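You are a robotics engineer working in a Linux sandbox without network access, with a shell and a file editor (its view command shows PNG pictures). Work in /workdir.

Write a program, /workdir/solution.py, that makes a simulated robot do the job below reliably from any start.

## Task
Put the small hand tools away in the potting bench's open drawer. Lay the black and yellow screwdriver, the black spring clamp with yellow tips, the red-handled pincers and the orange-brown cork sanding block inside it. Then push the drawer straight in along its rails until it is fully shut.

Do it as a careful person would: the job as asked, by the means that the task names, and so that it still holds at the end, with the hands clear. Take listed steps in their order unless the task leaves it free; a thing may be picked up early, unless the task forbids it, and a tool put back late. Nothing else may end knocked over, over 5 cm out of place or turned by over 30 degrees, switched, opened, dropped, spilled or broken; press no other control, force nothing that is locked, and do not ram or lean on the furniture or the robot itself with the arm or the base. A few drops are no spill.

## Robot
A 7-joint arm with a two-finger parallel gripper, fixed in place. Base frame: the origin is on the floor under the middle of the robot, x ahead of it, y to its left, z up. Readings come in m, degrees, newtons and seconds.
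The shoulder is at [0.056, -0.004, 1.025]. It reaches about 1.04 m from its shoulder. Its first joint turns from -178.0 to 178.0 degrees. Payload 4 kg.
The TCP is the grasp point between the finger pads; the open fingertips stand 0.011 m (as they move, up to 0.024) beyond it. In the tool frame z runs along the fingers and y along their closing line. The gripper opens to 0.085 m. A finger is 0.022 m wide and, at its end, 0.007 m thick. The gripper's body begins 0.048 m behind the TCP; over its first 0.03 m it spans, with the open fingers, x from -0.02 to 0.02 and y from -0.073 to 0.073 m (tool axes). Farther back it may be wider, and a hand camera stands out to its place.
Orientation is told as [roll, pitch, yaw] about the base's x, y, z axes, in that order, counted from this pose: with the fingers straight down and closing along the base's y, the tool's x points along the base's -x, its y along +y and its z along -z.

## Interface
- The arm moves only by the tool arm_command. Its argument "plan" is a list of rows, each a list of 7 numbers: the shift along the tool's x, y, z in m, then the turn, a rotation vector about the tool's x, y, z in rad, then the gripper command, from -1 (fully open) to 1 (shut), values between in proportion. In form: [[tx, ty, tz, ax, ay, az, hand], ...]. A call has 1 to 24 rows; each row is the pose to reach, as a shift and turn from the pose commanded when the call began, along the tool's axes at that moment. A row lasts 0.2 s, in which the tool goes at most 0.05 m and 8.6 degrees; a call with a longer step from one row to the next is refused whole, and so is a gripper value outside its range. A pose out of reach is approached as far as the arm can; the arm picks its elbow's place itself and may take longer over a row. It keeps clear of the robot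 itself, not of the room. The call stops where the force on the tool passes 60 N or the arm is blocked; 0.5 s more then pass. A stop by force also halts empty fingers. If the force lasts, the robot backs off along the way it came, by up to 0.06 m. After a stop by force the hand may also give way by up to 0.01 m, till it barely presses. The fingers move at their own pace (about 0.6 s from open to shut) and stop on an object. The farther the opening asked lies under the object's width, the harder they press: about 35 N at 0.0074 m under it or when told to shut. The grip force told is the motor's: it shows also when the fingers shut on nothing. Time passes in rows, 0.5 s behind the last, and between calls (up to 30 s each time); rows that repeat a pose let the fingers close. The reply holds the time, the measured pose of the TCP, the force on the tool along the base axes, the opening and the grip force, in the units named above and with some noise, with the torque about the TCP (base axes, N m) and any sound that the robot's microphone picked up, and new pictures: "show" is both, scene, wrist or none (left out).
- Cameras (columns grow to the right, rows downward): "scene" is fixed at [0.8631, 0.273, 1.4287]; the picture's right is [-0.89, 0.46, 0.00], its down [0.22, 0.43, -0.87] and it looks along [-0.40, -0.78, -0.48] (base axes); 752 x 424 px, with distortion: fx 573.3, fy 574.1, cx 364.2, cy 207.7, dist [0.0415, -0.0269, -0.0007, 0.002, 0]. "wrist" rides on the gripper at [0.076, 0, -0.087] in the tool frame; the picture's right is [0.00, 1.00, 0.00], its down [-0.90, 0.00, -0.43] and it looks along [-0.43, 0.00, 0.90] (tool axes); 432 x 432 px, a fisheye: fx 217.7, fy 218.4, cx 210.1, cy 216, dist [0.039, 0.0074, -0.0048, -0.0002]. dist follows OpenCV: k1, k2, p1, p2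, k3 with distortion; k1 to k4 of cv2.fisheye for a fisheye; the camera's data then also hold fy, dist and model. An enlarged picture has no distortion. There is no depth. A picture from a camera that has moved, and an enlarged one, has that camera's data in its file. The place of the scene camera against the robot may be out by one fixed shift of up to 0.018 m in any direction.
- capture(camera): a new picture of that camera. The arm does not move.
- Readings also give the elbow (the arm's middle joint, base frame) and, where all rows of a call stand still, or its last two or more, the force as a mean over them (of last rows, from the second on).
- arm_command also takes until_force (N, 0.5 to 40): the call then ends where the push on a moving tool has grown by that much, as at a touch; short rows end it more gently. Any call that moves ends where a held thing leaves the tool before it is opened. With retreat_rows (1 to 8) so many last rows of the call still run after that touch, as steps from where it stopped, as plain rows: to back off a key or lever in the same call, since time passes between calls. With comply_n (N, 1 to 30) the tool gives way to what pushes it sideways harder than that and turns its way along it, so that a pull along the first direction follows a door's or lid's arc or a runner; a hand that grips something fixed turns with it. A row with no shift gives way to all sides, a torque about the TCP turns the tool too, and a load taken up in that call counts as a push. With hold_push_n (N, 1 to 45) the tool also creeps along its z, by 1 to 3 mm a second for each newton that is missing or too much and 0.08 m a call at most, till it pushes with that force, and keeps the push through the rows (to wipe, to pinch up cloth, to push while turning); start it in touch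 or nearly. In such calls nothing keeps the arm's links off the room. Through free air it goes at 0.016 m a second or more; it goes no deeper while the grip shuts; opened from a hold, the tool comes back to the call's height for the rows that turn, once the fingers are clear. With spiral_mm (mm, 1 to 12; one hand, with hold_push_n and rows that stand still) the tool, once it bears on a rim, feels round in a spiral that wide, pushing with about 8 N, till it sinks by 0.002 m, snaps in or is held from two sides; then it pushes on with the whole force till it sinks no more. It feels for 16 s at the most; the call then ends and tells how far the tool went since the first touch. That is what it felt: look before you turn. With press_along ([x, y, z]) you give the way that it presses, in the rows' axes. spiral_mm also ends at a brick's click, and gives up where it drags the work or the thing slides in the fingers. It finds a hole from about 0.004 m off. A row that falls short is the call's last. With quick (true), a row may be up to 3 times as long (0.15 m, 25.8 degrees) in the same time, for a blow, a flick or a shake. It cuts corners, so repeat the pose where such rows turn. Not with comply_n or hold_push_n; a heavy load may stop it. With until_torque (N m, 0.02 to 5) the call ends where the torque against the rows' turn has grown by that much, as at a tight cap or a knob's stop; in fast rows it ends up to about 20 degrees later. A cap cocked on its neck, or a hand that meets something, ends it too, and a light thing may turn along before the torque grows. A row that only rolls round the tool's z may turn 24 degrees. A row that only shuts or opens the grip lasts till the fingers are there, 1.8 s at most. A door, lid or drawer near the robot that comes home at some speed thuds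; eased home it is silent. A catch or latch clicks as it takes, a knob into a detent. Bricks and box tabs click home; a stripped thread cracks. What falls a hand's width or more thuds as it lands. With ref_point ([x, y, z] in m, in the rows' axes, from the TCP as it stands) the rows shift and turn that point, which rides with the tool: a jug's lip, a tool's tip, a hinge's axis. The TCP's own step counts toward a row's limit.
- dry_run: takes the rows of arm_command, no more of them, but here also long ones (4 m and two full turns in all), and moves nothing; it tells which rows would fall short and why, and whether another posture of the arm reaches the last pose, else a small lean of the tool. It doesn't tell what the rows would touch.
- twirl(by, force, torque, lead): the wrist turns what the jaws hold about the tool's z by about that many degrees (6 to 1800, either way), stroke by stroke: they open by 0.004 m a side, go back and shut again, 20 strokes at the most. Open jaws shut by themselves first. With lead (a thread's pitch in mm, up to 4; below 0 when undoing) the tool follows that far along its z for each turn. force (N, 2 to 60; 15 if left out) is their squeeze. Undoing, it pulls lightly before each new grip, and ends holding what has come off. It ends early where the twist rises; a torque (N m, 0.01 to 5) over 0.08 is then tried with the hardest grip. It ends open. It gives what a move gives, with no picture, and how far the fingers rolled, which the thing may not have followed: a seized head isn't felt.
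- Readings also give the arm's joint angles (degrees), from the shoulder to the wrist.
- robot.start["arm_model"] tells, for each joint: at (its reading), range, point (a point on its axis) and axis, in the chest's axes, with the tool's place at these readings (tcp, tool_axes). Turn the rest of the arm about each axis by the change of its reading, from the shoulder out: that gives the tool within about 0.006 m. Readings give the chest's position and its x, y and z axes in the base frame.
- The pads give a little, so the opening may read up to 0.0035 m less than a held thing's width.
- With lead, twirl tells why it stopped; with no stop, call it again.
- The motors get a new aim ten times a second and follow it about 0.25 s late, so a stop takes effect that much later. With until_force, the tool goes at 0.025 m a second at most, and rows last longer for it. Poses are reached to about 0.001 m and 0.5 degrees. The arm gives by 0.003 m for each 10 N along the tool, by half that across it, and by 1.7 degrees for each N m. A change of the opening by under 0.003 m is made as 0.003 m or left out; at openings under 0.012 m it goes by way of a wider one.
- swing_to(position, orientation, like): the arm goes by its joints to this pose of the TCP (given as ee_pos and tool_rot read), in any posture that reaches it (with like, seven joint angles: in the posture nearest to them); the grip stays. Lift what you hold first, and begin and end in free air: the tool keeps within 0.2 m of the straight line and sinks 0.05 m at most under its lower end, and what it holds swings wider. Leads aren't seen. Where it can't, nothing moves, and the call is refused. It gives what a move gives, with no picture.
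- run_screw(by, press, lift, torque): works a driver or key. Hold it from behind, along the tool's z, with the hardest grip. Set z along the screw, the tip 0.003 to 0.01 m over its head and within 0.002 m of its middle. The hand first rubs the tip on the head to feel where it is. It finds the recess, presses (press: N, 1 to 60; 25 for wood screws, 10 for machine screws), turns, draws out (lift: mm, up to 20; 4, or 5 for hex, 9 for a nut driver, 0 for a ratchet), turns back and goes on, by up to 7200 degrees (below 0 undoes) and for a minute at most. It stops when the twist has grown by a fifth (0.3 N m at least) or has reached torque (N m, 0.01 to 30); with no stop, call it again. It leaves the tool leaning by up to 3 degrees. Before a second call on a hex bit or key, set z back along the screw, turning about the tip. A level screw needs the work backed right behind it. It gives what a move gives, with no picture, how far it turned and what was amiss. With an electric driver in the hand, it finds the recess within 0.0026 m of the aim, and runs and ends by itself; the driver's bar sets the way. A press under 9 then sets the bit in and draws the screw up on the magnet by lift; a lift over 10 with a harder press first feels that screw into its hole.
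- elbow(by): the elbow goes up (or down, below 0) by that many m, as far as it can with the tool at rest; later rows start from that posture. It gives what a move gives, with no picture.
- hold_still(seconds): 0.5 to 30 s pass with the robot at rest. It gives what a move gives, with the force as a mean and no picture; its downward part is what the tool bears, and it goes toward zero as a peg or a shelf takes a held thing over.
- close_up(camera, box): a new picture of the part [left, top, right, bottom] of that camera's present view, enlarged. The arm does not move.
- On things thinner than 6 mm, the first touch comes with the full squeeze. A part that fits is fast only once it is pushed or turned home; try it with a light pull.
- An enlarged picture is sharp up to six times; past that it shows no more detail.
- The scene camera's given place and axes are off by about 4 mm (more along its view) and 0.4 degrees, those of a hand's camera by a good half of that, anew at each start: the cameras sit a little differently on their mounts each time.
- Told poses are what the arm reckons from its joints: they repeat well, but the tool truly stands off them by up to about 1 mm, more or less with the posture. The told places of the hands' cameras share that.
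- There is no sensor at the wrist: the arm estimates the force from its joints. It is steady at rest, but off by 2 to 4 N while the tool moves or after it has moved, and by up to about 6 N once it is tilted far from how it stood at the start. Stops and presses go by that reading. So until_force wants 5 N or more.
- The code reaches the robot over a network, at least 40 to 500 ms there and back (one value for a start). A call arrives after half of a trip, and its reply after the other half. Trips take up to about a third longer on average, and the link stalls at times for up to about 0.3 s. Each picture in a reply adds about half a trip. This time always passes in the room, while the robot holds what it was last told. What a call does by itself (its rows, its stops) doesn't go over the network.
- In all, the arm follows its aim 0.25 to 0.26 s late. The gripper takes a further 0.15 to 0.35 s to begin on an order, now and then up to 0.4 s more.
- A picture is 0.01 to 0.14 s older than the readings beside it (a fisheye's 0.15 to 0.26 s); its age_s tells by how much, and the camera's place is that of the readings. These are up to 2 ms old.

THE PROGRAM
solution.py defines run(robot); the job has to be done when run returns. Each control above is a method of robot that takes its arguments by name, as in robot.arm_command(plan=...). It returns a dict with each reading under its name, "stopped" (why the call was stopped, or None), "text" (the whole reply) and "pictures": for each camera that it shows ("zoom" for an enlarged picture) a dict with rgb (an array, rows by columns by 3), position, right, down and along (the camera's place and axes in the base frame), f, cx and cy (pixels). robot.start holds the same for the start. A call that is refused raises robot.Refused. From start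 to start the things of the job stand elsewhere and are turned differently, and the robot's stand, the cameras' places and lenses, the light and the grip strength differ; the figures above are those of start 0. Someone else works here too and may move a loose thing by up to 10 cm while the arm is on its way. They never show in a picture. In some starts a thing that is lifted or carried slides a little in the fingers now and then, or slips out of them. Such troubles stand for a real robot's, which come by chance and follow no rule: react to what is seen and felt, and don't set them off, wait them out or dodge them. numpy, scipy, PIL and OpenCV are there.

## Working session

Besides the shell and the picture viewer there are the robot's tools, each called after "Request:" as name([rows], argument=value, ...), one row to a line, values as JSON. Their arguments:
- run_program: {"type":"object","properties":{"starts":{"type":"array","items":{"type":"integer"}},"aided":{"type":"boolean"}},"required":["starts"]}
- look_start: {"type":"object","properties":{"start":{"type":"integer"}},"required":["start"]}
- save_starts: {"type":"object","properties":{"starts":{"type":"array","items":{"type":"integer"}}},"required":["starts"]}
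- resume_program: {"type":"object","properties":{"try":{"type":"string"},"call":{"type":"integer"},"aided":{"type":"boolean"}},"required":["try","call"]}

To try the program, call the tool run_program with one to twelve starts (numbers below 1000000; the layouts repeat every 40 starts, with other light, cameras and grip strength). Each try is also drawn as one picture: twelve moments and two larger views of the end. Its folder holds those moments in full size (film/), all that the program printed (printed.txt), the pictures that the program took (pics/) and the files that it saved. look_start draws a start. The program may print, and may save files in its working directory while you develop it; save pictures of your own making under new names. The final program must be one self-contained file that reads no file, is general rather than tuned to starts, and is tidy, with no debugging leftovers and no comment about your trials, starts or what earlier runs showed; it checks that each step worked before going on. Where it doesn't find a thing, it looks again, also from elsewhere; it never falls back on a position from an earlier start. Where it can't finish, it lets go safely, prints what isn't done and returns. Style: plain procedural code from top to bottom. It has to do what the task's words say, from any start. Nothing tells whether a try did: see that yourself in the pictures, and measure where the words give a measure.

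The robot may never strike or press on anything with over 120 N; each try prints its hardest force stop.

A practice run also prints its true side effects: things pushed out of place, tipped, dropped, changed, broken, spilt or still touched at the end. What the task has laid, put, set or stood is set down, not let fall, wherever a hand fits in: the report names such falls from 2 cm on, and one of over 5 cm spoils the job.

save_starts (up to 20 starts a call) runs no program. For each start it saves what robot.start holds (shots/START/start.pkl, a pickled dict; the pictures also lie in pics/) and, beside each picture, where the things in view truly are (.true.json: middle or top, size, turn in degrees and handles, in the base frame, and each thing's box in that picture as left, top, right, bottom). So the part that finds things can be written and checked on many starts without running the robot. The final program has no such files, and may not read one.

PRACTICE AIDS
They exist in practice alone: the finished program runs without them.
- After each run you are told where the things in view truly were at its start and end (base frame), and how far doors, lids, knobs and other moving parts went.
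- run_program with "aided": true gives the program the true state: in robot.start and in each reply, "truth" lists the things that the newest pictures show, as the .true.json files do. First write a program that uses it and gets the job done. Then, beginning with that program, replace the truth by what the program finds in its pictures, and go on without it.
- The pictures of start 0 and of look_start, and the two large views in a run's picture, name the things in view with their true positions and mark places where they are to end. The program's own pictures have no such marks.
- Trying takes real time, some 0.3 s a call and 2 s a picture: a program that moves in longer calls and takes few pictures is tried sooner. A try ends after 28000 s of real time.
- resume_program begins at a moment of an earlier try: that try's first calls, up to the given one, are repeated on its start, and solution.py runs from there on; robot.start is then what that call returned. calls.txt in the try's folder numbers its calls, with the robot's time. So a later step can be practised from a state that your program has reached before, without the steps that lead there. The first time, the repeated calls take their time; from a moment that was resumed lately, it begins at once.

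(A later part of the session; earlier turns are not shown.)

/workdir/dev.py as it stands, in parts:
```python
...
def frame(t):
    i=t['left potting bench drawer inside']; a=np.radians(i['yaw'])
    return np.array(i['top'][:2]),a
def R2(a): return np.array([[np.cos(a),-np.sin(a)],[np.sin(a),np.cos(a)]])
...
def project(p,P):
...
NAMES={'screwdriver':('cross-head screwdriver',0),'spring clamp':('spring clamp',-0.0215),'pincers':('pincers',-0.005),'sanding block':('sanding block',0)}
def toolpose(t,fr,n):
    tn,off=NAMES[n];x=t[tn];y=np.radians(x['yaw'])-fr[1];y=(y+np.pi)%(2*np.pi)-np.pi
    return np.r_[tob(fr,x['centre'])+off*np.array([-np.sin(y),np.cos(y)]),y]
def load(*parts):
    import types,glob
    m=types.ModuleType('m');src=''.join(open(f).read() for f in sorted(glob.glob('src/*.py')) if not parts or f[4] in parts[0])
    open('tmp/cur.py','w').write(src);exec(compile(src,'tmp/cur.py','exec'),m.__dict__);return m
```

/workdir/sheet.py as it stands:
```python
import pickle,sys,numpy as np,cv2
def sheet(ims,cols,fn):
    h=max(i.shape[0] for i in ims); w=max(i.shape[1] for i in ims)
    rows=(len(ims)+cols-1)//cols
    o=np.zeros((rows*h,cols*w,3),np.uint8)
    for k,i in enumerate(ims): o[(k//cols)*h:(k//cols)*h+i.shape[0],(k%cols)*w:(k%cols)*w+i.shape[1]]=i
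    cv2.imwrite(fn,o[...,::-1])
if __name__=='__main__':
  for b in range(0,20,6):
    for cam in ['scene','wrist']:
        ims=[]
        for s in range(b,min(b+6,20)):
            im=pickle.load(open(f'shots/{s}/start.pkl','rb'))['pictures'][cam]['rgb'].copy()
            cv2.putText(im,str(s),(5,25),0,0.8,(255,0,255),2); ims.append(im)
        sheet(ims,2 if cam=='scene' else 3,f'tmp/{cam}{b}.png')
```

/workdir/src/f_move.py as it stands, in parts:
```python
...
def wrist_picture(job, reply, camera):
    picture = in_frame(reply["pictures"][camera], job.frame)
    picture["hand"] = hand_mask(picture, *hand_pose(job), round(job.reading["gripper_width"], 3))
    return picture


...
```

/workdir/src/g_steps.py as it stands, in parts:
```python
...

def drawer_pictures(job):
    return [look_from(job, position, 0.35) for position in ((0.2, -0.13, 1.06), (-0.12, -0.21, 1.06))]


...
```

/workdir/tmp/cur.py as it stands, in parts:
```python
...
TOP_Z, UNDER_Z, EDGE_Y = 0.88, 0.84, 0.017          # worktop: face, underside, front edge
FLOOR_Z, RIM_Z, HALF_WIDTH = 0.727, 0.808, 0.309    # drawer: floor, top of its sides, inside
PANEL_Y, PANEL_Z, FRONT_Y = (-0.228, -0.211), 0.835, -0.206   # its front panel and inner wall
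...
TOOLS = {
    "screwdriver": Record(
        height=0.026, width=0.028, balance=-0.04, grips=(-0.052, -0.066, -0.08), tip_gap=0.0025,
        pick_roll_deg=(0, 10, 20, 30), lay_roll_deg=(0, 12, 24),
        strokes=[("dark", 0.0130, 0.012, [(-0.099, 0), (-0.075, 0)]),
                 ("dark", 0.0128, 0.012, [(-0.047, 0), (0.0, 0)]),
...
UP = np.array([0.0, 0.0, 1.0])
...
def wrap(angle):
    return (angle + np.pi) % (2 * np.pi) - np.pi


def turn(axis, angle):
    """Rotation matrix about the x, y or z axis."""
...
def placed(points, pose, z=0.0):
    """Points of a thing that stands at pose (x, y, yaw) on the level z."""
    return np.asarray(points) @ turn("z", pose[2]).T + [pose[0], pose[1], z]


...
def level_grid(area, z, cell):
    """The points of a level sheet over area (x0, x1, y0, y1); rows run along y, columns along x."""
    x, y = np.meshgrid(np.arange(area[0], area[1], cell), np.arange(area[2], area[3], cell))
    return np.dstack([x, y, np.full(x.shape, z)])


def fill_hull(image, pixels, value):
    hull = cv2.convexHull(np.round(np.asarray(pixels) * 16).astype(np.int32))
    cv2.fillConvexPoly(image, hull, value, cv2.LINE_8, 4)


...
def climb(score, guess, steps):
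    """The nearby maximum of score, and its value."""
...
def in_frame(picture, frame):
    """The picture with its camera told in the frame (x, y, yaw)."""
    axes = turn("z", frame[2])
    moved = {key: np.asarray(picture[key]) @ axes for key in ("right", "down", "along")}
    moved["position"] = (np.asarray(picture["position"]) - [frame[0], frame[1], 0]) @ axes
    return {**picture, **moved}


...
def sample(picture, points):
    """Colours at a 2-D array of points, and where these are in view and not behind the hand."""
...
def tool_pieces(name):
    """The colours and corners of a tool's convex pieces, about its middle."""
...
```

Request:
run_program(starts=[2], aided=true)

```text
start 2: the program ran to its end; ended at 167 s after 130 calls; force stops 0; side effects: none; picture: runs/010_start2/film.png
truly, at the start (base frame, m): cross-head screwdriver middle [0.593, 0.552, 0.893], turned 4.0 degrees; left potting bench drawer inside top [0.412, 0.453, 0.727], turned -45.0 degrees; spring clamp middle [0.628, 0.418, 0.892], turned 51.0 degrees; pincers middle [0.692, 0.284, 0.887], turned -146.0 degrees; sanding block middle [0.489, 0.786, 0.895], turned -146.0 degrees; left potting bench drawer middle [0.344, 0.385, 0.759], slid to 0.3 (shut 0.0, open 0.385); vice screw bar middle [0.168, 0.621, 0.926], turned to 0.0 degrees (shut 0.0, open 200.0); vice jaw middle [0.221, 0.674, 0.95], slid to 0.0 (shut 0.0, open 0.08); folding rule middle [0.237, 0.448, 0.744], turned -45.0 degrees
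truly, at the end (base frame, m): cross-head screwdriver middle [0.593, 0.552, 0.893], turned 4.0 degrees; left potting bench drawer inside top [0.412, 0.453, 0.727], turned -45.0 degrees; spring clamp middle [0.628, 0.418, 0.892], turned 51.0 degrees; pincers middle [0.688, 0.296, 0.887], turned -142.0 degrees; sanding block middle [0.489, 0.786, 0.895], turned -146.0 degrees; left potting bench drawer middle [0.344, 0.385, 0.759], slid to 0.3 (shut 0.0, open 0.385); pincers handle middle [0.683, 0.312, 0.887], turned to 0.0 degrees (shut 0.0, open 35.0); plant label middle [0.827, 0.375, 0.881], turned 45.0 degrees; masking tape middle [0.456, 0.257, 0.739], turned -45.0 degrees; clay plant pot middle [0.932, 0.239, 0.95], turned 45.0 degrees; pot of basil middle [0.932, 0.55, 1.005], turned 45.0 degrees; soil scoop middle [1.052, 0.119, 0.901], turned 45.0 degrees
truly, parts that move: left potting bench drawer slides from 0 (shut) to 385 (open) mm: 300 at the start, 300 to 300 on the way, 300 at the end; vice screw bar turns from 0 (shut) to 200 (open) degrees: 0 at the start, 0 to 0 on the way, 0 at the end; vice jaw slides from 0 (shut) to 80 (open) mm: 0 at the start, 0 to 0 on the way, 0 at the end; pincers handle turns from 0 (shut) to 35 (open) degrees: 0 at the start, 0 to 0 on the way, 0 at the end; right potting bench drawer slides from 0 (shut) to 385 (open) mm: 0 at the start, 0 to 0 on the way, 0 at the end
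{'name': 'pincers', 'centre': [0.692, 0.284, 0.887], 'size': [0.214, 0.045, 0.015], 'yaw': -146.0, 'tilt': 0, 'foot_top_z': [0.879, 0.895]} {'name': 'pincers handle', 'centre': [0.688, 0.3, 0.887], 'handles': [[0.727, 0.334, 0.887]], 'moves': 'turns', 'axis': [0.0, 0.0, 1.0], 'pivot': [0.629, 0.246, 0.887], 'now': 0.0, 'shut_open': [0.0, 35.0]}
0 180 20 -8 err [0.3 0.1 0. ] F [-1.3, 0.4, 0.4] w 0.0461 0.0 17.7 tilt 0 dz [-0.023, -0.023] M [-0.2, 0.0, -0.07]
-0.001 180 20 -8 err [-0.9  0.1  0.4] F [-0.7, 1.5, 2.8] w 0.0461 0.0 17.7 tilt 0 dz [-0.023, -0.023] M [-0.24, -0.08, -0.06]
0 180 20 8 err [-0.3 -0.5  0.4] F [-0.6, -0.3, 1.4] w 0.0432 0.0432 22.0 tilt 0 dz [0.005, 0.005] M [-0.24, -0.04, -0.08]
0 180 20 20 err [0.2 0.6 0.6] F [0.0, 0.7, 1.2] w 0.0416 0.0413 21.6 tilt 13 dz [0.001, 0.0] M [-0.21, 0.12, -0.14]
0 180 0 0 err [ 0.9 -0.3  0.9] F [-1.5, 0.4, -0.8] w 0.0451 0.0451 22.4 tilt 0 dz [0.007, 0.006] M [0.01, -0.24, 0.06]
0 180 0 12 err [-0.1  0.4  0.4] F [-1.5, 0.8, 2.5] w 0.0432 0.0432 21.4 tilt 0 dz [0.005, 0.005] M [-0.46, -0.14, 0.1]
none
0 180 40 8 err [-0.7  0.5 -0.5] F [0.9, 2.1, 0.2] w 0.0424 0.0424 21.7 tilt 4 dz [0.004, 0.004] M [-0.25, 0.24, -0.06]
0 180 40 20 err [ 0.2 -0.4  0.9] F [-0.6, 1.8, -0.9] w 0.0403 0.0403 21.7 tilt 13 dz [0.001, -0.001] M [-0.28, 0.07, -0.2]
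0 180 30 -30 err [ 0.5  0.6 -0.2] F [0.9, 2.0, 0.5] w 0.048 0.048 22.2 tilt 15 dz [-0.001, 0.0] M [-0.29, 0.23, -0.03]
none
0 180 30 70 err [-0.4  0.7  0.1] F [-1.5, 1.7, 2.8] w 0.0221 0.0221 22.2 tilt 8 dz [-0.009, -0.01] M [-0.15, 0.0, -0.05]
none
none
```

```bash
cd /workdir && cat > tmp/a.py <<'E'
from dev import *
import glob
np.set_printoptions(precision=0,suppress=True,linewidth=200)
m=load('ab')
from scipy.spatial.transform import Rotation
for f in sorted(glob.glob('runs/00[78]*/log.pkl')):
    L=pickle.load(open(f,'rb'))
    for i,e in enumerate(L):
        if e['who']==['look'] and i+2<len(L) and 'lay_down' in L[i+1]['who'][-1]:
            n=L[i+1]['who'][-1].split(':')[1];o=[]
            for e in L[i:i+3]:
                t=e['truth'][NAMES[n][0]];r=e['reading'];A=Rotation.from_euler("xyz", r["tool_rot"], degrees=True).as_matrix() @ m.turn("y", np.pi)
                o+=[(np.array(t['centre'])-r['ee_pos'])@A*1000,t['tilt']]
            print(f[9:15],n[:5],*o)
E
python3 - < tmp/a.py; grep -c "pick_up .* False" runs/008*/log.txt;  grep "lay_down .* False" runs/008*/log.txt
```

```text
start3 screw [-51.  -2.  17.] 1 [-55.   0.  16.] 12 [-54.   1.  16.] 11
start3 sprin [-27. -23.   3.] 1 [-27. -22.   2.] 2 [-27. -21.   2.] 2
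start3 pince [-9. -5. 17.] 0 [-9. -5. 16.] 9 [-10.  -6.  16.] 9
start3 sandi [20. -1. 32.] 0 [22. -1. 32.] 0 [22. -2. 32.] 0
start4 screw [65.  0.  7.] 2 [65.  1.  6.] 2 [66.  0.  6.] 2
start4 sprin [21. 21. 28.] 2 [22. 22. 29.] 1 [21. 22. 28.] 1
start0 screw [80.  1. 24.] 1 [81.  0. 24.] 0 [81.  0. 24.] 1
start0 sprin [-27. -21.   7.] 1 [-27. -22.   7.] 14 [-28. -21.   7.] 13
start0 pince [-8.  3. 16.] 0 [-8.  3. 16.] 9 [-9.  3. 17.] 9
start0 sandi [32.  0.  8.] 1 [31.  1.  8.] 0 [32. -0.  7.] 0
start1 screw [-59.   0. -15.] 1 [-59.   1. -15.] 24 [-58.   1. -16.] 24
start1 sprin [22. 22. 27.] 1 [22. 22. 27.] 1 [22. 21. 27.] 1
start1 pince [ 8. -4. 20.] 0 [ 7. -3. 20.] 0 [ 7. -3. 21.] 0
start1 sandi [25. -1. 27.] 0 [25.  0. 26.] 1 [25. -0. 26.] 0
start2 screw [50. -2. 29.] 6 [50. -1. 29.] 6 [50. -1. 29.] 6
start2 sprin [-25. -22.  -0.] 1 [-25. -22.  -0.] 1 [-25. -22.  -1.] 1
start5 screw [64.  0. 30.] 1 [65. -0. 30.] 12 [65.  0. 30.] 12
start5 sprin [-26. -21.  -1.] 1 [-26. -21.  -1.] 1 [-26. -21.  -2.] 1
start5 pince [-10.  -2.  17.] 0 [-10.  -4.  16.] 9 [-10.  -4.  16.] 9
start5 sandi [ 8.  1. 20.] 0 [ 9.  1. 20.] 0 [ 9.  1. 20.] 0
start6 screw [-66.   0.  26.] 0 [-66.  -1.  26.] 12 [-65.  -1.  26.] 12
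start6 sprin [-25. -21.  21.] 2 [-26. -22.  22.] 8 [-27. -22.  22.] 8
start6 pince [ 2.  4. 25.] 1 [ 3.  4. 25.] 9 [ 3.  3. 24.] 9
start6 sandi [-30.   1.  -0.] 0 [-29.  -1.  -1.] 0 [-30.  -0.   0.] 0
start7 screw [-46.   0.  -8.] 1 [-47.   1.  -8.] 24 [-46.  -0.  -9.] 24
start7 sprin [22. 22. 27.] 1 [22. 22. 27.] 2 [21. 22. 26.] 1
start7 pince [ 4.  4. 24.] 0 [ 4.  3. 23.] 9 [ 5.  4. 23.] 9
start7 sandi [-0. -0. 12.] 0 [ 1.  0. 13.] 0 [-0.  0. 12.] 0
start8 screw [52.  0. 17.] 1 [52.  0. 17.] 11 [52.  0. 17.] 11
start8 sprin [22. 22. 26.] 1 [22. 22. 26.] 1 [22. 22. 27.] 1
start8 pince [ 8.  4. 24.] 6 [ 7.  3. 23.] 6 [ 7.  5. 23.] 7
start8 sandi [ 6.  1. 24.] 0 [ 6.  1. 23.] 8 [ 6.  0. 24.] 5
runs/008_start0/log.txt:0
runs/008_start1/log.txt:0
runs/008_start2/log.txt:7
runs/008_start5/log.txt:0
runs/008_start6/log.txt:0
runs/008_start7/log.txt:0
runs/008_start8/log.txt:0
runs/008_start9/log.txt:14
runs/008_start2/log.txt:   # lay_down pincers False
runs/008_start2/log.txt:   # lay_down pincers False
runs/008_start2/log.txt:   # lay_down pincers False
runs/008_start2/log.txt:   # lay_down pincers False
runs/008_start2/log.txt:   # lay_down pincers False
```

```bash
cd /workdir && cat > tmp/a.py <<'E'
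from dev import *
import glob
ims=[]
for f in ['runs/008_start0','runs/008_start6','runs/008_start7']:
    L=pickle.load(open(f+'/log.pkl','rb'))
    for e in L[1:5]: ims.append(e['pictures']['wrist']['rgb'][:380])
sheet(ims,4,'tmp/s.png')
E
python3 - < tmp/a.py
```

```text
(no output)
```

View /workdir/tmp/s.png

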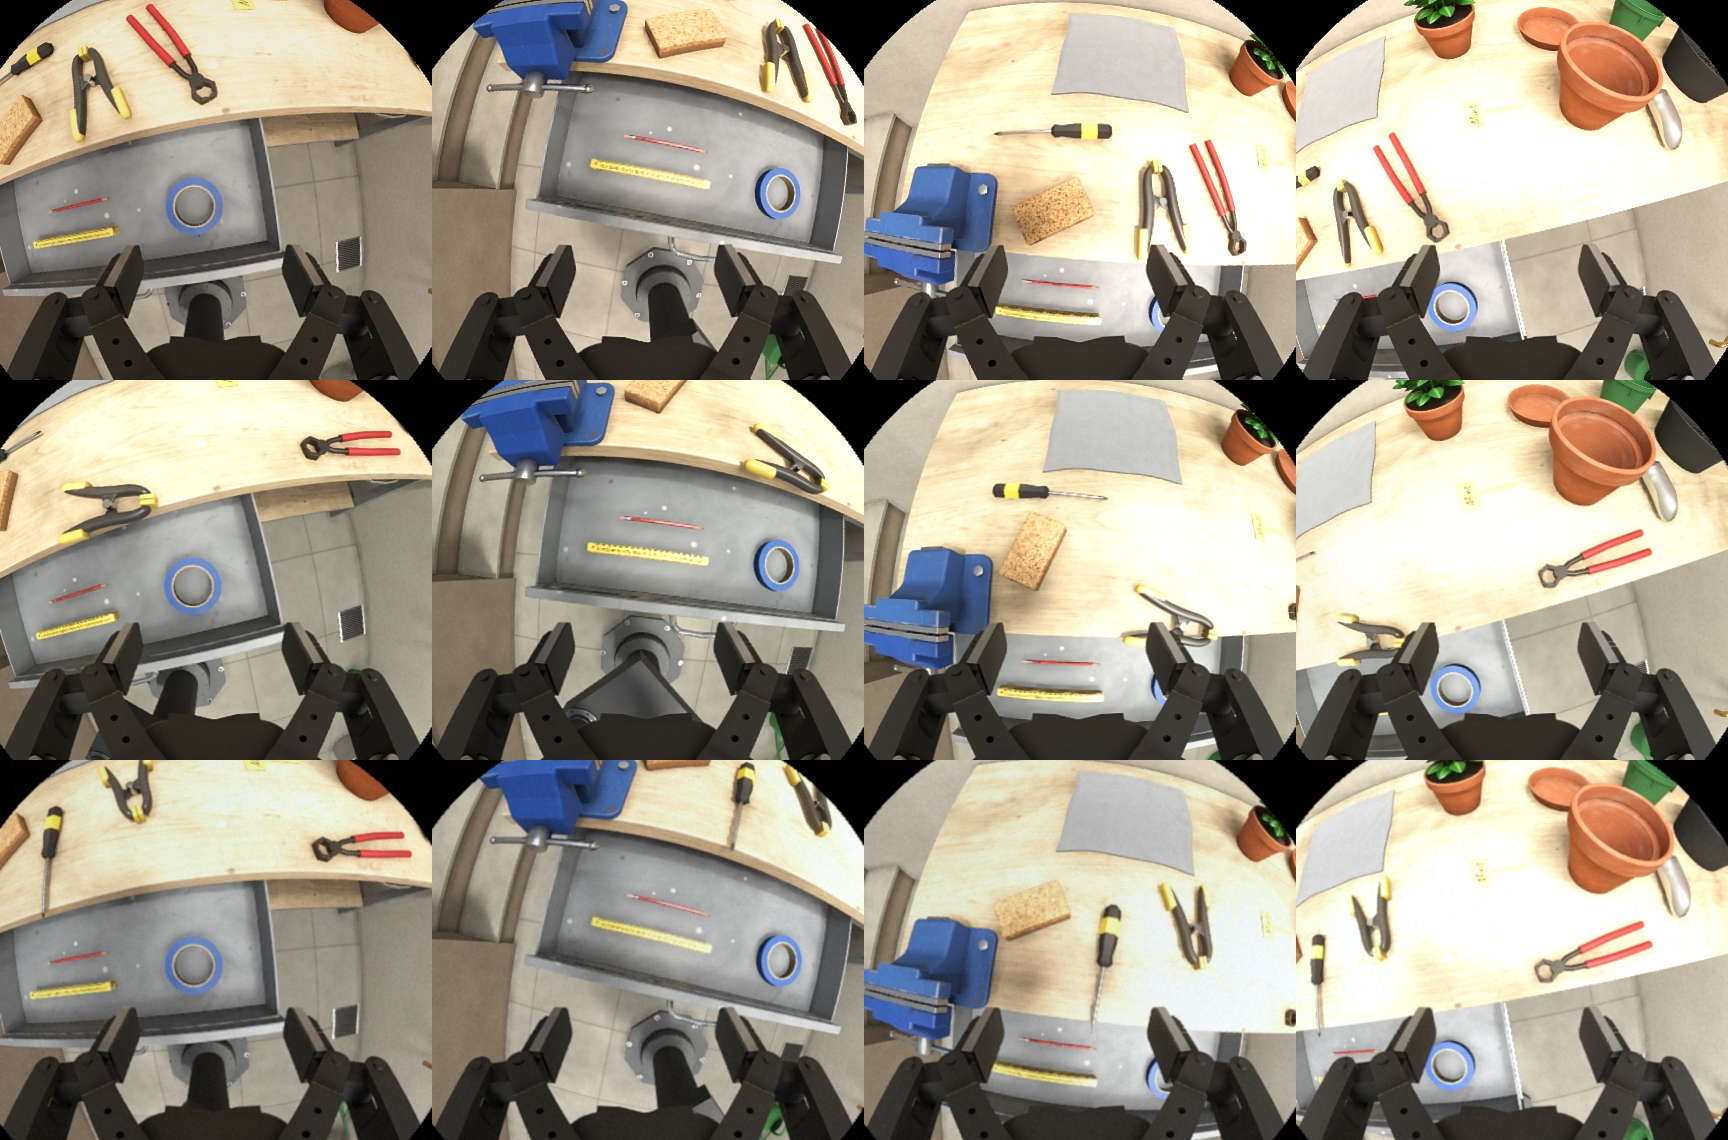

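```bash
cd /workdir && cat >> dev.py <<'E'
def entries(m,pattern='runs/00[78]*/log.pkl'):
    """wrist pictures in the true bench frame with the true lying tools"""
    import glob
    from scipy.spatial.transform import Rotation
    for f in sorted(glob.glob(pattern)):
        L=pickle.load(open(f,'rb'));fr=frame(L[0]['truth']);F=np.r_[fr[0],fr[1]]
        for e in L[1:]:
            if 'wrist' not in e['pictures']: continue
            job=m.Record(frame=F,reading=e['reading'])
            p=m.wrist_picture(job,e,'wrist');ly={};held=None
            for n,(tn,_) in NAMES.items():
                t=e['truth'][tn];g=t['centre'][2]-m.TOOLS[n].height/2
                for G in (m.TOP_Z,m.FLOOR_Z):
                    if abs(g-G)<0.006: ly[n]=m.Record(pose=toolpose(e['truth'],fr,n),ground=G,fresh=tn in e['fresh'])
                if n not in ly: held=n
            yield m.Record(run=f.split('/')[1],n=e['n'],who=e['who'],pic=p,lying=ly,held=held,job=job,e=e,fr=fr)
E
cat > tmp/a.py <<'E'
from dev import *
np.set_printoptions(precision=2,suppress=True,linewidth=200)
m=load('abf')
from collections import defaultdict
S=defaultdict(list);ims=[]
for x in entries(m):
    if x.held or 'shut' in x.who[-1] or (x.run in('007_start4','008_start2') and x.n>70): continue
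    p=x.pic;rgb=cv2.GaussianBlur(p['rgb'].astype(np.float32),(0,0),0.7)
    r,g,b=rgb.transpose(2,0,1)+8
    lg=np.log(p['rgb'].astype(np.float32).mean(2)+10);tex=np.abs(cv2.GaussianBlur(lg,(0,0),0.7)-cv2.GaussianBlur(lg,(0,0),2));tex=cv2.GaussianBlur(tex,(0,0),2)
    Fe=np.dstack([(r-g)/r,(g-b)/g,rgb.max(2)/255,tex*10])
    lab=np.zeros(r.shape,np.uint8);C=['dark','steel','yellow','red','cork']
    for n,l in x.lying.items():
        cols,cor=m.tool_pieces(n);one=np.zeros(r.shape,np.uint8)
        for c,k in zip(cols,cor):
            u,v,ok=m.project(p,m.placed(k,l.pose,l.ground+m.TOOLS[n].height/2))
            if not ok.all(): one=None;break
            m.fill_hull(one,np.c_[u,v],C.index(c)+1)
        if one is None or (l.ground<0.8 and 'drawer_pictures' not in x.who): continue
        T='T' if l.ground>0.8 else 'D'
        for i,c in enumerate(C):
            k=(cv2.erode((one==i+1).astype(np.uint8),np.ones((3,3) if c!='cork' else (9,9)))>0)&(p['hand']==0)
            if k.sum()>8: S[T,c,n[:4]].append(np.median(Fe[k],0))
        k=(cv2.dilate(one,np.ones((21,21)))>0)&(cv2.dilate(one,np.ones((13,13)))==0)&(p['hand']==0)
        if k.sum()>30:
            S[T,'bg',''].append(np.median(Fe[k],0));S[T,'bg90',''].append(np.percentile(Fe[k],90,0))
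            kk=(cv2.erode(one,np.ones((9,9)))==5)&(p['hand']==0)
            if kk.sum()>30: S[T,'cork-bg',''].append(np.median(Fe[kk],0)-np.median(Fe[k],0))
    if len(ims)<8 and x.run=='008_start6' and 'pick_up' in x.who[-1]:
        im=p['rgb'].copy();im[cv2.morphologyEx(p['hand'],cv2.MORPH_GRADIENT,np.ones((2,2)))>0]=(0,255,0);ims.append(im)
for k in sorted(S):
    a=np.array(S[k]);print(k,len(a),*[np.percentile(a[:,i],[1,10,50,90,99]) for i in range(4)])
sheet(ims,4,'tmp/s.png')
E
python3 - < tmp/a.py
```

```text
('D', 'bg', '') 144 [-0.05 -0.04 -0.01  0.02  0.05] [-0.06 -0.05  0.02  0.03  0.05] [0.44 0.53 0.61 0.72 0.78] [0.05 0.08 0.15 0.36 0.54]
('D', 'bg90', '') 144 [-0.01  0.01  0.06  0.16  0.42] [-0.05  0.02  0.13  0.3   0.52] [0.53 0.65 0.78 0.99 1.  ] [0.25 0.38 0.65 1.27 1.4 ]
('D', 'cork', 'sand') 12 [0.11 0.13 0.18 0.2  0.23] [0.24 0.25 0.3  0.32 0.33] [0.79 0.82 0.92 0.98 0.99] [0.18 0.21 0.26 0.36 0.55]
('D', 'cork-bg', '') 12 [0.11 0.11 0.17 0.2  0.21] [0.26 0.26 0.28 0.3  0.3 ] [0.16 0.21 0.27 0.42 0.43] [-0.37 -0.3   0.05  0.16  0.21]
('D', 'dark', 'pinc') 26 [-0.02 -0.01  0.04  0.06  0.07] [-0.03 -0.02  0.06  0.07  0.08] [0.22 0.25 0.34 0.41 0.44] [0.59 0.68 0.94 1.15 1.25]
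('D', 'dark', 'scre') 62 [-0.03 -0.02  0.02  0.05  0.05] [-0.04 -0.03  0.03  0.05  0.05] [0.19 0.22 0.29 0.35 0.37] [1.02 1.07 1.28 1.45 1.51]
('D', 'dark', 'spri') 44 [-0.01 -0.    0.03  0.06  0.06] [-0.01 -0.01  0.05  0.07  0.08] [0.28 0.29 0.37 0.43 0.46] [0.7  0.73 1.13 1.34 1.64]
('D', 'red', 'pinc') 26 [0.42 0.45 0.54 0.59 0.59] [-0.05 -0.05  0.02  0.03  0.04] [0.56 0.62 0.74 0.85 0.87] [0.47 0.6  0.67 0.86 0.89]
('D', 'steel', 'scre') 62 [-0.05 -0.03  0.    0.03  0.03] [-0.06 -0.04  0.02  0.04  0.08] [0.3  0.39 0.51 0.69 0.77] [0.21 0.31 0.56 0.71 0.84]
('D', 'steel', 'spri') 43 [-0.01 -0.01  0.03  0.06  0.07] [-0.01 -0.    0.04  0.11  0.12] [0.27 0.31 0.4  0.55 0.6 ] [0.68 0.84 1.01 1.64 1.89]
('D', 'yellow', 'scre') 62 [0.01 0.03 0.07 0.12 0.14] [0.29 0.34 0.58 0.64 0.67] [0.6  0.68 0.79 0.93 0.96] [0.67 0.75 1.01 1.21 1.26]
('D', 'yellow', 'spri') 44 [0.02 0.05 0.1  0.12 0.13] [0.23 0.28 0.39 0.45 0.46] [0.44 0.51 0.76 0.88 0.96] [0.59 0.64 1.02 1.47 1.68]
('T', 'bg', '') 228 [-0.02  0.    0.04  0.1   0.12] [0.   0.04 0.14 0.19 0.21] [0.6  0.75 0.95 1.   1.  ] [0.02 0.03 0.07 0.11 0.19]
('T', 'bg90', '') 228 [0.   0.01 0.1  0.13 0.22] [0.05 0.12 0.18 0.22 0.33] [0.78 0.88 0.98 1.   1.  ] [0.07 0.11 0.24 0.58 0.96]
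('T', 'cork', 'sand') 54 [0.1  0.13 0.2  0.22 0.26] [0.25 0.27 0.31 0.33 0.35] [0.49 0.65 0.82 0.97 0.99] [0.16 0.21 0.34 0.41 0.45]
('T', 'cork-bg', '') 54 [0.06 0.07 0.11 0.12 0.22] [0.1  0.1  0.12 0.14 0.19] [-0.42 -0.14 -0.01  0.05  0.15] [0.11 0.15 0.24 0.33 0.38]
('T', 'dark', 'pinc') 71 [0.03 0.06 0.09 0.12 0.15] [0.04 0.06 0.12 0.18 0.22] [0.25 0.31 0.39 0.52 0.6 ] [0.68 0.84 1.16 1.42 1.78]
('T', 'dark', 'scre') 43 [0.01 0.04 0.06 0.08 0.1 ] [-0.    0.03  0.09  0.13  0.15] [0.16 0.23 0.34 0.41 0.47] [0.31 0.49 0.89 1.11 1.19]
('T', 'dark', 'spri') 56 [0.02 0.03 0.06 0.1  0.11] [0.02 0.05 0.09 0.14 0.18] [0.23 0.28 0.41 0.5  0.64] [0.4  0.57 0.79 1.13 1.31]
('T', 'red', 'pinc') 73 [0.35 0.45 0.54 0.6  0.64] [-0.03  0.    0.05  0.11  0.16] [0.55 0.65 0.87 0.96 0.98] [0.38 0.45 0.67 0.86 0.95]
('T', 'steel', 'scre') 42 [-0.    0.02  0.06  0.09  0.11] [0.   0.05 0.11 0.17 0.18] [0.51 0.56 0.71 0.87 0.95] [0.19 0.36 0.54 0.86 1.19]
('T', 'steel', 'spri') 56 [-0.01  0.02  0.05  0.1   0.13] [-0.01  0.03  0.09  0.17  0.19] [0.26 0.31 0.46 0.65 0.86] [0.41 0.59 0.94 1.57 2.36]
('T', 'yellow', 'scre') 43 [0.   0.   0.06 0.15 0.17] [0.27 0.28 0.46 0.68 0.71] [0.47 0.56 0.88 0.99 1.  ] [0.18 0.24 0.5  0.84 0.95]
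('T', 'yellow', 'spri') 56 [0.   0.01 0.06 0.12 0.15] [0.12 0.21 0.34 0.43 0.52] [0.59 0.76 0.91 0.99 1.  ] [0.29 0.35 0.55 0.71 0.85]
```

View /workdir/tmp/s.png

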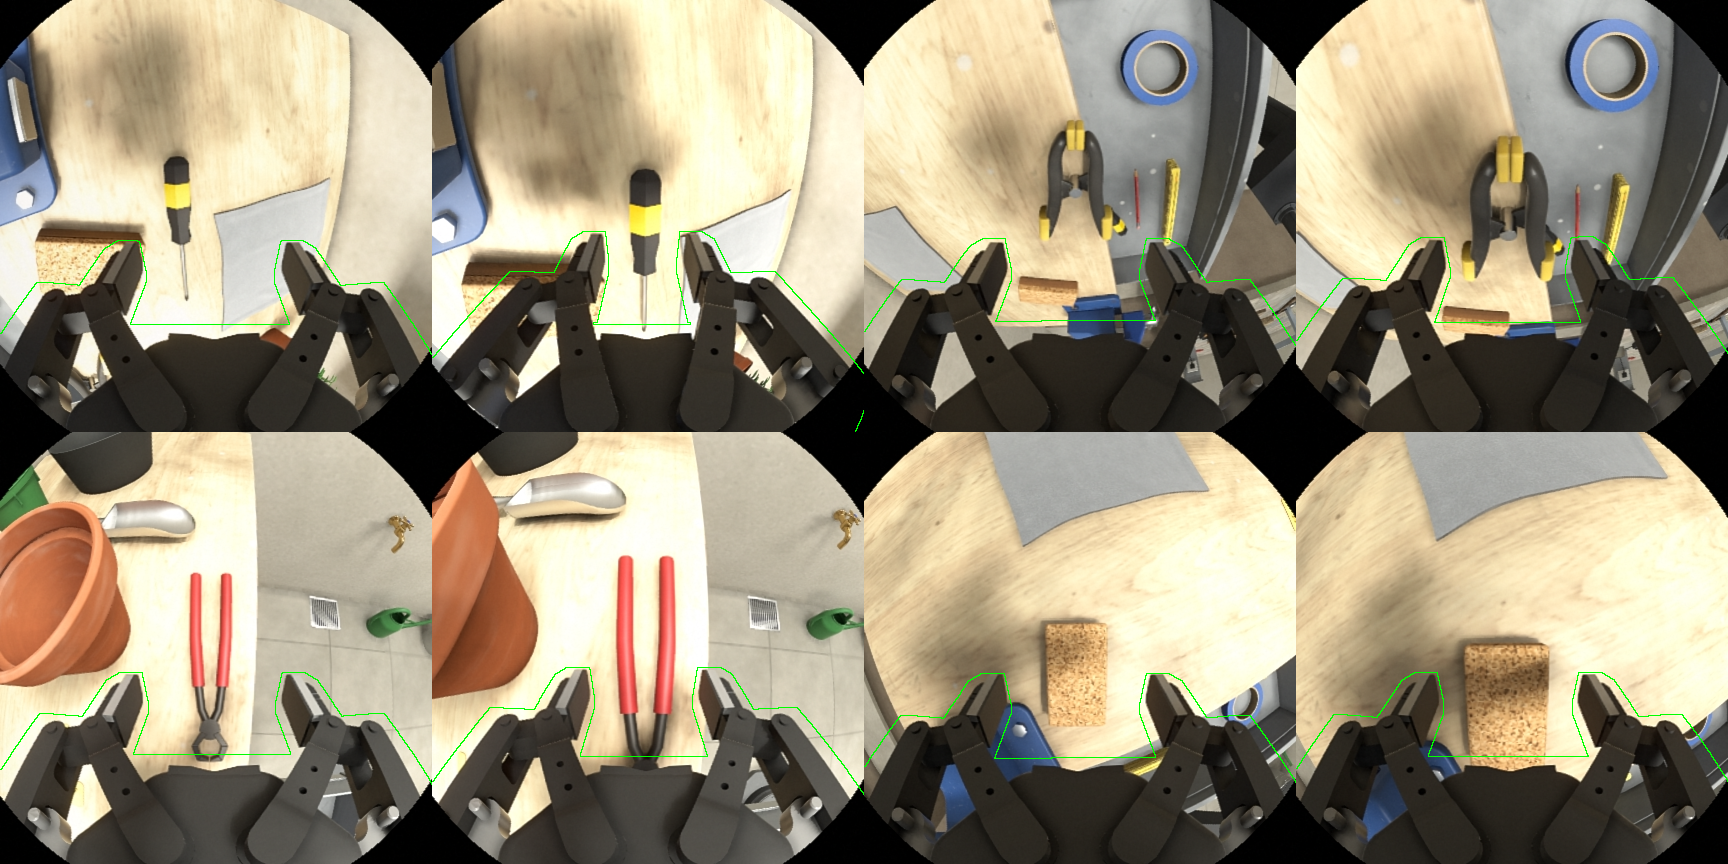

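```bash
cd /workdir && cat > src/d_see.py <<'E'
# ---------------------------------------------------------------- seeing the tools

# For each colour: the contrast to its surroundings at which it begins to count, and its weight.
COLOURS = {"dark": (0.2, 1.0), "steel": (0.1, 0.2), "yellow": (0.07, 0.8), "red": (0.15, 1.5), "cork": (0.05, 1.0)}
PATCH_AREA, PATCH_CELL, SEARCH_CELL = (-0.14, 0.141, -0.08, 0.081), 0.00125, 0.004
SEARCH_AREAS = {TOP_Z: (-0.43, 0.72, -0.09, 0.5), FLOOR_Z: (-0.33, 0.33, -0.23, 0.14)}


def tints(rgb):
    """How far green falls short of red, and blue of green."""
    red, green, blue = np.moveaxis(rgb, -1, 0) + 8
    return 1 - green / red, 1 - blue / green


def colour_measures(rgb):
    redness, yellowness = tints(rgb)
    darkness = -np.log(rgb.max(-1) + 60)
    return {"dark": darkness, "steel": darkness,
            "yellow": np.clip(yellowness - np.abs(redness), 0.05, 0.4),
            "red": np.clip(redness - np.abs(yellowness), 0, 0.45),
            "cork": np.clip(np.minimum(redness + 0.11, yellowness), 0.05, 0.34)}


def in_sight(picture, points):
    """Whether the camera's view of these points in the drawer passes its walls and the worktop."""
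    eye = picture["position"]
    slope = (eye - points)[..., :2] / (eye - points)[..., 2:]
    rim, panel, under, top = [points[..., :2] + slope * (z - points[..., 2:]) for z in (RIM_Z, PANEL_Z, UNDER_Z, TOP_Z)]
    return ((np.abs(rim[..., 0]) < HALF_WIDTH) & (panel[..., 1] > FRONT_Y)
            & (np.maximum(under, top)[..., 1] < EDGE_Y - 0.003))


def view_of(picture, points):
    """Colours at the points of a sheet, and where nothing known hides them."""
    rgb, seen = sample(picture, points)
    return rgb, seen & in_sight(picture, points) if points[..., 2].mean() < RIM_Z else seen


def patch_at(picture, middle, axes):
    """The part of a picture round a tool's middle, laid out in the plane of the tool."""
    rgb, seen = view_of(picture, level_grid(PATCH_AREA, 0, PATCH_CELL) @ axes.T + middle)
    return Record(rgb=rgb, measures=colour_measures(rgb), seen=seen.astype(np.uint8),
                  eye=(picture["position"] - middle) @ axes)


def silhouettes(name, corners, eye, cell):
    """For each colour of a tool, what it covers of a patch as the eye sees it, and a fringe round that."""
    shadows = eye[:2] + (corners[..., :2] - eye[:2]) * eye[2] / np.maximum(eye[2] - corners[..., 2:], 0.005)
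    x0, x1, y0, y1 = PATCH_AREA
    labels = np.zeros((int((y1 - y0) / cell) + 1, int((x1 - x0) / cell) + 1), np.uint8)
    colours = tool_pieces(name)[0]
    for colour, shadow in zip(colours, shadows):
        fill_hull(labels, (shadow - (x0, y0)) / cell, colours.index(colour) + 1)
    brush = np.ones((2 * round(0.008 / cell) + 1,) * 2, np.uint8)
    covers = {colour: (labels == colours.index(colour) + 1).astype(np.uint8) for colour in dict.fromkeys(colours)}
    return [(colour, cover, cv2.dilate(cover, brush) & (labels == 0)) for colour, cover in covers.items()]


def match(name, patch, corners):
    """How clearly a tool with these corners stands out in the patch, and how much of it is in view."""
    total, shown, whole = 0.0, 0.0, 0.0
    for colour, cover, fringe in silhouettes(name, corners, patch.eye, PATCH_CELL):
        least, weight = COLOURS[colour]
        (inner, inner_spread), (outer, outer_spread) = [
            np.ravel(cv2.meanStdDev(patch.measures[colour], mask=mask & patch.seen)) for mask in (cover, fringe)]
        share = min(cv2.countNonZero(mask & patch.seen) / (cv2.countNonZero(mask) + 1) for mask in (cover, fringe))
        noise = 2 * (inner_spread ** 2 + outer_spread ** 2) + least ** 2
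        total += weight * share * (inner - outer) / np.sqrt((inner - outer) ** 2 + noise)
        shown, whole = shown + weight * share, whole + weight
    return total / (0.9 * shown + 0.1 * whole), shown / whole


def fit_lying(name, picture, pose, ground):
    """The sighting of a tool that fits the picture best near this pose."""
    z = ground + TOOLS[name].height / 2
    patch = patch_at(picture, np.r_[pose[:2], z], turn("z", pose[2]))
    corners = tool_pieces(name)[1]
    shift = np.zeros(3)
    if match(name, patch, corners)[1] > 0.3:
        shift, _ = climb(lambda trial: match(name, patch, placed(corners, trial))[0], shift, (0.004, 0.004, 0.06))
    score, shown = match(name, patch, placed(corners, shift))
    return Record(pose=np.r_[placed(shift, pose)[:2], wrap(pose[2] + shift[2])], ground=ground, score=score, shown=shown)


def likely_poses(name, picture, ground):
    """The three poses on this ground at which the picture looks most like the tool."""
    points = level_grid(SEARCH_AREAS[ground], ground + TOOLS[name].height / 2, SEARCH_CELL)
    rgb, seen = view_of(picture, points)
    seen &= ~earthenware(rgb, SEARCH_CELL)
    if seen.sum() < 500:
        return []
    measures = {colour: (measure - np.median(measure[seen])) * seen for colour, measure in colour_measures(rgb).items()}
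    yaws = np.radians(np.arange(-180, 180, 9))
    scores = np.ones((len(yaws), *seen.shape), np.float32) * seen
    for score, yaw in zip(scores, yaws):
        for colour, kernel in search_kernels(name, yaw):
            score *= np.tanh(np.maximum(cv2.filter2D(measures[colour], -1, kernel), 0) / (3 * COLOURS[colour][0]))
    if ground == TOP_Z:
        scores *= points[..., 1] > EDGE_Y
    poses = []
    for _ in range(3):
        k, row, column = np.unravel_index(scores.argmax(), scores.shape)
        if scores[k, row, column] > 0.05:
            poses.append(np.r_[points[row, column, :2], yaws[k]])
        near = np.linalg.norm(points - points[row, column], axis=2) < 0.04
        scores[(np.abs(wrap(yaws - yaws[k])) < 1.6)[:, None, None] & near] = 0
    return poses


@functools.cache
def search_kernels(name, yaw):
    """Filters that compare each main colour of a tool so turned with its fringe."""
    kernels = []
    for colour, cover, fringe in silhouettes(name, tool_pieces(name)[1], UP, SEARCH_CELL):
        if colour != "steel":
            kernel = np.pad(cover / cover.sum() - fringe / fringe.sum(), ((15, 15), (0, 0)))
            kernels.append((colour, ndimage.rotate(kernel, -np.degrees(yaw), reshape=False, order=1).astype(np.float32)))
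    return kernels


def earthenware(rgb, cell):
    """Where a sheet of colours shows a broad stretch of terracotta."""
    redness, yellowness = tints(cv2.blur(rgb, (3, 3)))
    core = ndimage.distance_transform_edt((redness > 0.3) & (yellowness > 0.17)) * cell > 0.018
    return ndimage.distance_transform_edt(~core) * cell < 0.02 if core.any() else core


E
cat > tmp/det.py <<'E'
from dev import *
import time,sys
m=load('abdf');K=int(sys.argv[1]);R=[]
for i,x in enumerate(entries(m)):
    if x.held or 'shut' in x.who[-1] or (x.run in('007_start4','008_start2') and x.n>70) or x.run=='008_start9' or i%2!=K: continue
    if 'pick_up' in x.who[-1] and i%3: continue
    for G in ((m.TOP_Z,m.FLOOR_Z) if 'drawer_pictures' in x.who else (m.TOP_Z,)):
      for n in m.TOOLS:
        t=time.process_time();c=m.likely_poses(n,x.pic,G);t1=time.process_time()
        fits=[m.fit_lying(n,x.pic,p,G) for p in c];t2=time.process_time()
        l=x.lying[n];tr=m.fit_lying(n,x.pic,l.pose,G) if l.ground==G else None
        R.append(dict(run=x.run,n=x.n,who=x.who,name=n,G=G,fits=[vars(f) for f in fits],true=tr and vars(tr),pose=l.pose,fresh=l.fresh,t=(t1-t,t2-t1)))
pickle.dump(R,open(f'tmp/det{K}.pkl','wb'))
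E
sed -i "s/open('tmp\/cur.py','w').write(src);/open('tmp\/cur.py','w').write(src);cv2.setNumThreads(1);/" dev.py
time (OMP_NUM_THREADS=1 python3 - 0 < tmp/det.py & OMP_NUM_THREADS=1 python3 - 1 < tmp/det.py; wait)
cat > tmp/detr.py <<'E'
from dev import *
np.set_printoptions(precision=2,suppress=True,linewidth=200)
R=sum([pickle.load(open(f'tmp/det{k}.pkl','rb')) for k in (0,1)],[])
print(len(R),np.mean([r['t'] for r in R],0))
def err(r,f):
    d=f['pose']-r['pose'];P=np.pi if 'block' in r['name'] else 2*np.pi
    return np.r_[d[:2]@R2(r['pose'][2])*1000,np.degrees((d[2]+P/2)%P-P/2)]
for G in (0.88,0.727):
  for n in NAMES:
    Q=[r for r in R if r['G']==G and r['name']==n]
    T=[r for r in Q if r['true'] and r['true']['shown']>0.6]
    E=np.array([err(r,r['true']) for r in T])
    print(G,n,len(T),'score',np.percentile([r['true']['score'] for r in T],[0,5,25,50,100]),'err',E.mean(0),E.std(0),abs(E).max(0))
    ok=lambda r,f:r['true'] and np.hypot(*err(r,f)[:2])<10 and abs(err(r,f)[2])<8
    miss=[(r['run'][-1],r['n'],round(r['true']['shown'],2)) for r in T if not r['fits'] or not ok(r,max(r['fits'],key=lambda f:f['score']))]
    F=sorted([(round(f['score'],2),round(f['shown'],2),r['run'][-1],r['n']) for r in Q for f in sorted(r['fits'],key=lambda f:-f['score'])[:1] if not ok(r,f)])[::-1]
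    print('   miss',miss,'\n   false',[tuple(map(str,f)) for f in F[:5]])
E
python3 - < tmp/detr.py | tr -d "'"
```

```text
824 [0.77 0.09]
0.88 screwdriver 34 score [0.61 0.65 0.69 0.73 0.87] err [-0.86  0.19 -0.07] [3.6  3.71 1.07] [9.57 9.62 2.21]
   miss [(7, 4, 0.86)] 
   false [(0.65, 0.86, 7, 4), (0.61, 0.62, 0, 8), (0.6, 0.77, 2, 29), (0.58, 0.72, 4, 34), (0.55, 0.7, 5, 29)]
0.88 spring clamp 53 score [0.49 0.59 0.63 0.66 0.78] err [ 0.43 -0.21 -0.12] [3.46 2.96 0.78] [8.35 8.1  2.67]
   miss [(8, 27, 0.9)] 
   false [(0.72, 0.89, 8, 27), (0.61, 0.51, 1, 30), (0.6, 0.54, 1, 5), (0.58, 0.45, 2, 29), (0.37, 0.75, 4, 17)]
0.88 pincers 53 score [0.72 0.73 0.8  0.83 0.87] err [ 0.67  0.77 -0.02] [1.92 2.78 0.47] [5.28 6.5  1.57]
   miss [] 
   false [(0.45, 0.9, 5, 29), (0.45, 0.88, 5, 4), (0.45, 0.87, 5, 50)]
0.88 sanding block 53 score [0.46 0.51 0.64 0.68 0.86] err [0.8  0.3  1.21] [5.04 5.5  6.23] [17.53 18.24 43.44]
   miss [(3, 6, 1.0), (0, 2, 0.66), (0, 31, 1.0), (0, 35, 0.63), (0, 73, 1.0), (1, 5, 0.74), (5, 6, 1.0), (5, 29, 0.71), (6, 33, 1.0), (8, 4, 0.66), (0, 4, 1.0), (0, 29, 0.67), (0, 52, 1.0), (0, 71, 0.66), (1, 30, 0.73), (5, 4, 0.71), (5, 27, 0.83), (5, 50, 0.73), (6, 6, 1.0), (8, 29, 0.64), (8, 71, 0.65)] 
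   false [(0.75, 1.0, 6, 33), (0.71, 0.28, 8, 48), (0.7, 0.26, 8, 69), (0.7, 0.25, 8, 27), (0.68, 0.75, 1, 53)]
0.727 screwdriver 61 score [0.64 0.65 0.68 0.71 0.8 ] err [-0.65  0.37  1.02] [2.32 1.92 1.64] [5.79 4.99 3.77]
   miss [(5, 69, 0.64)] 
   false [(0.65, 0.76, 8, 90), (0.58, 0.66, 5, 69), (0.36, 1.0, 1, 3), (0.35, 1.0, 8, 2), (0.35, 0.91, 2, 2)]
0.727 spring clamp 44 score [0.43 0.47 0.5  0.59 0.66] err [-0.67 -1.39 -0.47] [3.23 2.67 0.92] [6.71 6.27 3.76]
   miss [] 
   false [(0.31, 0.66, 3, 27), (0.29, 0.89, 2, 27), (0.26, 0.99, 6, 29), (0.25, 1.0, 7, 27), (0.25, 1.0, 7, 2)]
0.727 pincers 26 score [0.61 0.62 0.67 0.75 0.84] err [1.28 0.15 0.07] [2.7  2.39 0.36] [4.78 5.73 0.79]
   miss [(1, 93, 1.0)] 
   false [(0.49, 1.0, 1, 93)]
0.727 sanding block 12 score [0.82 0.84 0.86 0.89 0.92] err [ 1.15  0.93 -0.49] [4.23 2.69 0.95] [9.8  6.18 3.16]
   miss [(8, 92, 0.77)] 
   false [(0.87, 0.76, 8, 92), (0.56, 0.33, 6, 53), (0.48, 0.53, 7, 72), (0.48, 0.51, 6, 74), (0.46, 0.51, 7, 50)]
real	6m11.673s
user	12m4.100s
sys	0m2.166s
```

```bash
cd /workdir && cat >> dev.py <<'E'
def overlay(m,im,p,n,pose,G,col,sc=1):
    one=np.zeros(im.shape[:2],np.uint8)
    for k in m.tool_pieces(n)[1]:
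        u,v,ok=m.project(p,m.placed(k,pose,G+m.TOOLS[n].height/2));m.fill_hull(one,(np.c_[u,v]+0.5)*sc-0.5,1)
    cv2.drawContours(im,cv2.findContours(one,cv2.RETR_LIST,1)[0],-1,col,1)
def crop(m,p,n,marks,G,half=60,sc=2,rgb=None):
    im=cv2.resize(p['rgb'] if rgb is None else rgb,None,fx=sc,fy=sc,interpolation=cv2.INTER_CUBIC)
    for pose,col in marks: overlay(m,im,p,n,pose,G,col,sc)
    u,v,_=m.project(p,np.r_[marks[0][0][:2],G]);im=np.pad(im,((half*sc,)*2,(half*sc,)*2,(0,0)))
    u,v=int(np.clip(u,0,431)*sc),int(np.clip(v,0,431)*sc)
    return im[v:v+2*half*sc,u:u+2*half*sc].copy()
E
cat > tmp/a.py <<'E'
from dev import *
np.set_printoptions(precision=1,suppress=True,linewidth=200)
m=load('abdf');X={(x.run,x.n):x for x in entries(m)}
R=sum([pickle.load(open(f'tmp/det{k}.pkl','rb')) for k in (0,1)],[])
def err(r,f):
    d=f['pose']-r['pose'];P=np.pi if 'block' in r['name'] else 2*np.pi
    return np.r_[d[:2]@R2(r['pose'][2])*1000,np.degrees((d[2]+P/2)%P-P/2)]
for r in sorted(R,key=lambda r:(r['run'],r['n'])):
    if r['who'][-1]=='pick_up:'+r['name']:
        p=X[r['run'],r['n']].pic;d=np.r_[(r['true']['pose']-r['pose'])[:2],0]*1000
        print(r['run'][-1],r['n'],r['name'][:5],err(r,r['true']),'right %.1f down %.1f'%(d@p['right'],d@p['down']),'%.2f %.2f'%(r['true']['score'],r['true']['shown']))
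ims=[]
for name,G,L in [('sanding block',0.88,[(3,6),(0,31),(0,35),(6,33),(8,48),(1,53)]),('screwdriver',0.88,[(7,4),(0,8),(2,29)]),('spring clamp',0.88,[(8,27)]),('screwdriver',0.727,[(8,90)]),('pincers',0.727,[(1,93)])]:
  for s,k in L:
    r=[r for r in R if r['run'][-1]==str(s) and r['n']==k and r['name']==name and r['G']==G][0];p=X[r['run'],k].pic
    f=max(r['fits'],key=lambda f:f['score']);mk=[(f['pose'],(255,0,255)),(r['pose'],(0,255,0))]
    me=m.colour_measures(p['rgb'].astype(np.float32))['cork' if 'block' in name else 'yellow']
    ims+=[crop(m,p,name,mk,G),crop(m,p,name,mk[:1],G,rgb=np.dstack([(me*600).astype(np.uint8)]*3))]
sheet(ims,6,'tmp/s.png')
E
python3 - < tmp/a.py
```

```text
3 33 sprin [ 1.3 -3.   0.3] right 3.0 down -1.3 0.49 0.68
3 62 pince [ 0.6 -0.5 -0.3] right 0.5 down -0.6 0.83 0.72
3 81 sandi [ 1.   0.6 -0. ] right -0.6 down -1.0 0.86 1.00
4 10 screw [-1.7  0.6  1.7] right -0.6 down 1.5 0.70 1.00
4 17 screw [-1.  -0.4  1.1] right 0.4 down 0.9 0.67 0.96
4 36 sprin [-1.2  0.4 -0.2] right 0.4 down -1.2 0.71 1.00
4 65 pince [ 0.9 -0.7  0.1] right 0.7 down -0.9 0.84 1.00
0 35 sprin [ 2.8 -1.9  0.8] right 1.9 down -2.7 0.56 0.77
0 54 pince [-1.8  2.6  0.9] right 2.6 down -1.8 0.81 0.92
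1 34 sprin [ 1.1 -2.9 -0.2] right -2.9 down 1.1 0.63 0.97
1 53 pince [ 1.3  3.3 -0.1] right -3.3 down -1.3 0.85 1.00
2 33 sprin [-0.7 -0.3 -0.4] right 0.3 down 0.7 0.54 0.56
2 52 pince [ 1.7  1.3 -0.3] right 1.3 down 1.7 0.79 1.00
2 62 pince [ 1.9  1.4 -0.5] right 1.4 down 1.8 0.83 0.71
5 12 screw [ 4.4 -1.7 -0.2] right 1.6 down -4.1 0.68 1.00
5 31 sprin [ 4.8  1.9 -0.4] right -1.9 down -4.6 0.61 0.81
5 75 sandi [-5.4 -1.4 -0. ] right -1.4 down -5.2 0.67 0.93
6 12 screw [-5.3  0.9 -0.8] right 0.8 down -4.9 0.61 0.96
6 33 sprin [ 2.3 -0.9  0.2] right 0.9 down -1.6 0.70 1.00
6 78 sandi [-2.5 -1.2  0.1] right -1.2 down -2.5 0.80 0.67
7 12 screw [-2.7  0.8  1. ] right 0.8 down -2.7 0.82 0.88
7 31 sprin [-1.5  0.5 -0.4] right 0.5 down -1.5 0.77 1.00
8 33 sprin [ 2.5 -1.3  0.5] right -1.3 down 2.4 0.62 0.96
8 52 pince [4.2 0.5 0.4] right 0.6 down 4.1 0.85 1.00
```

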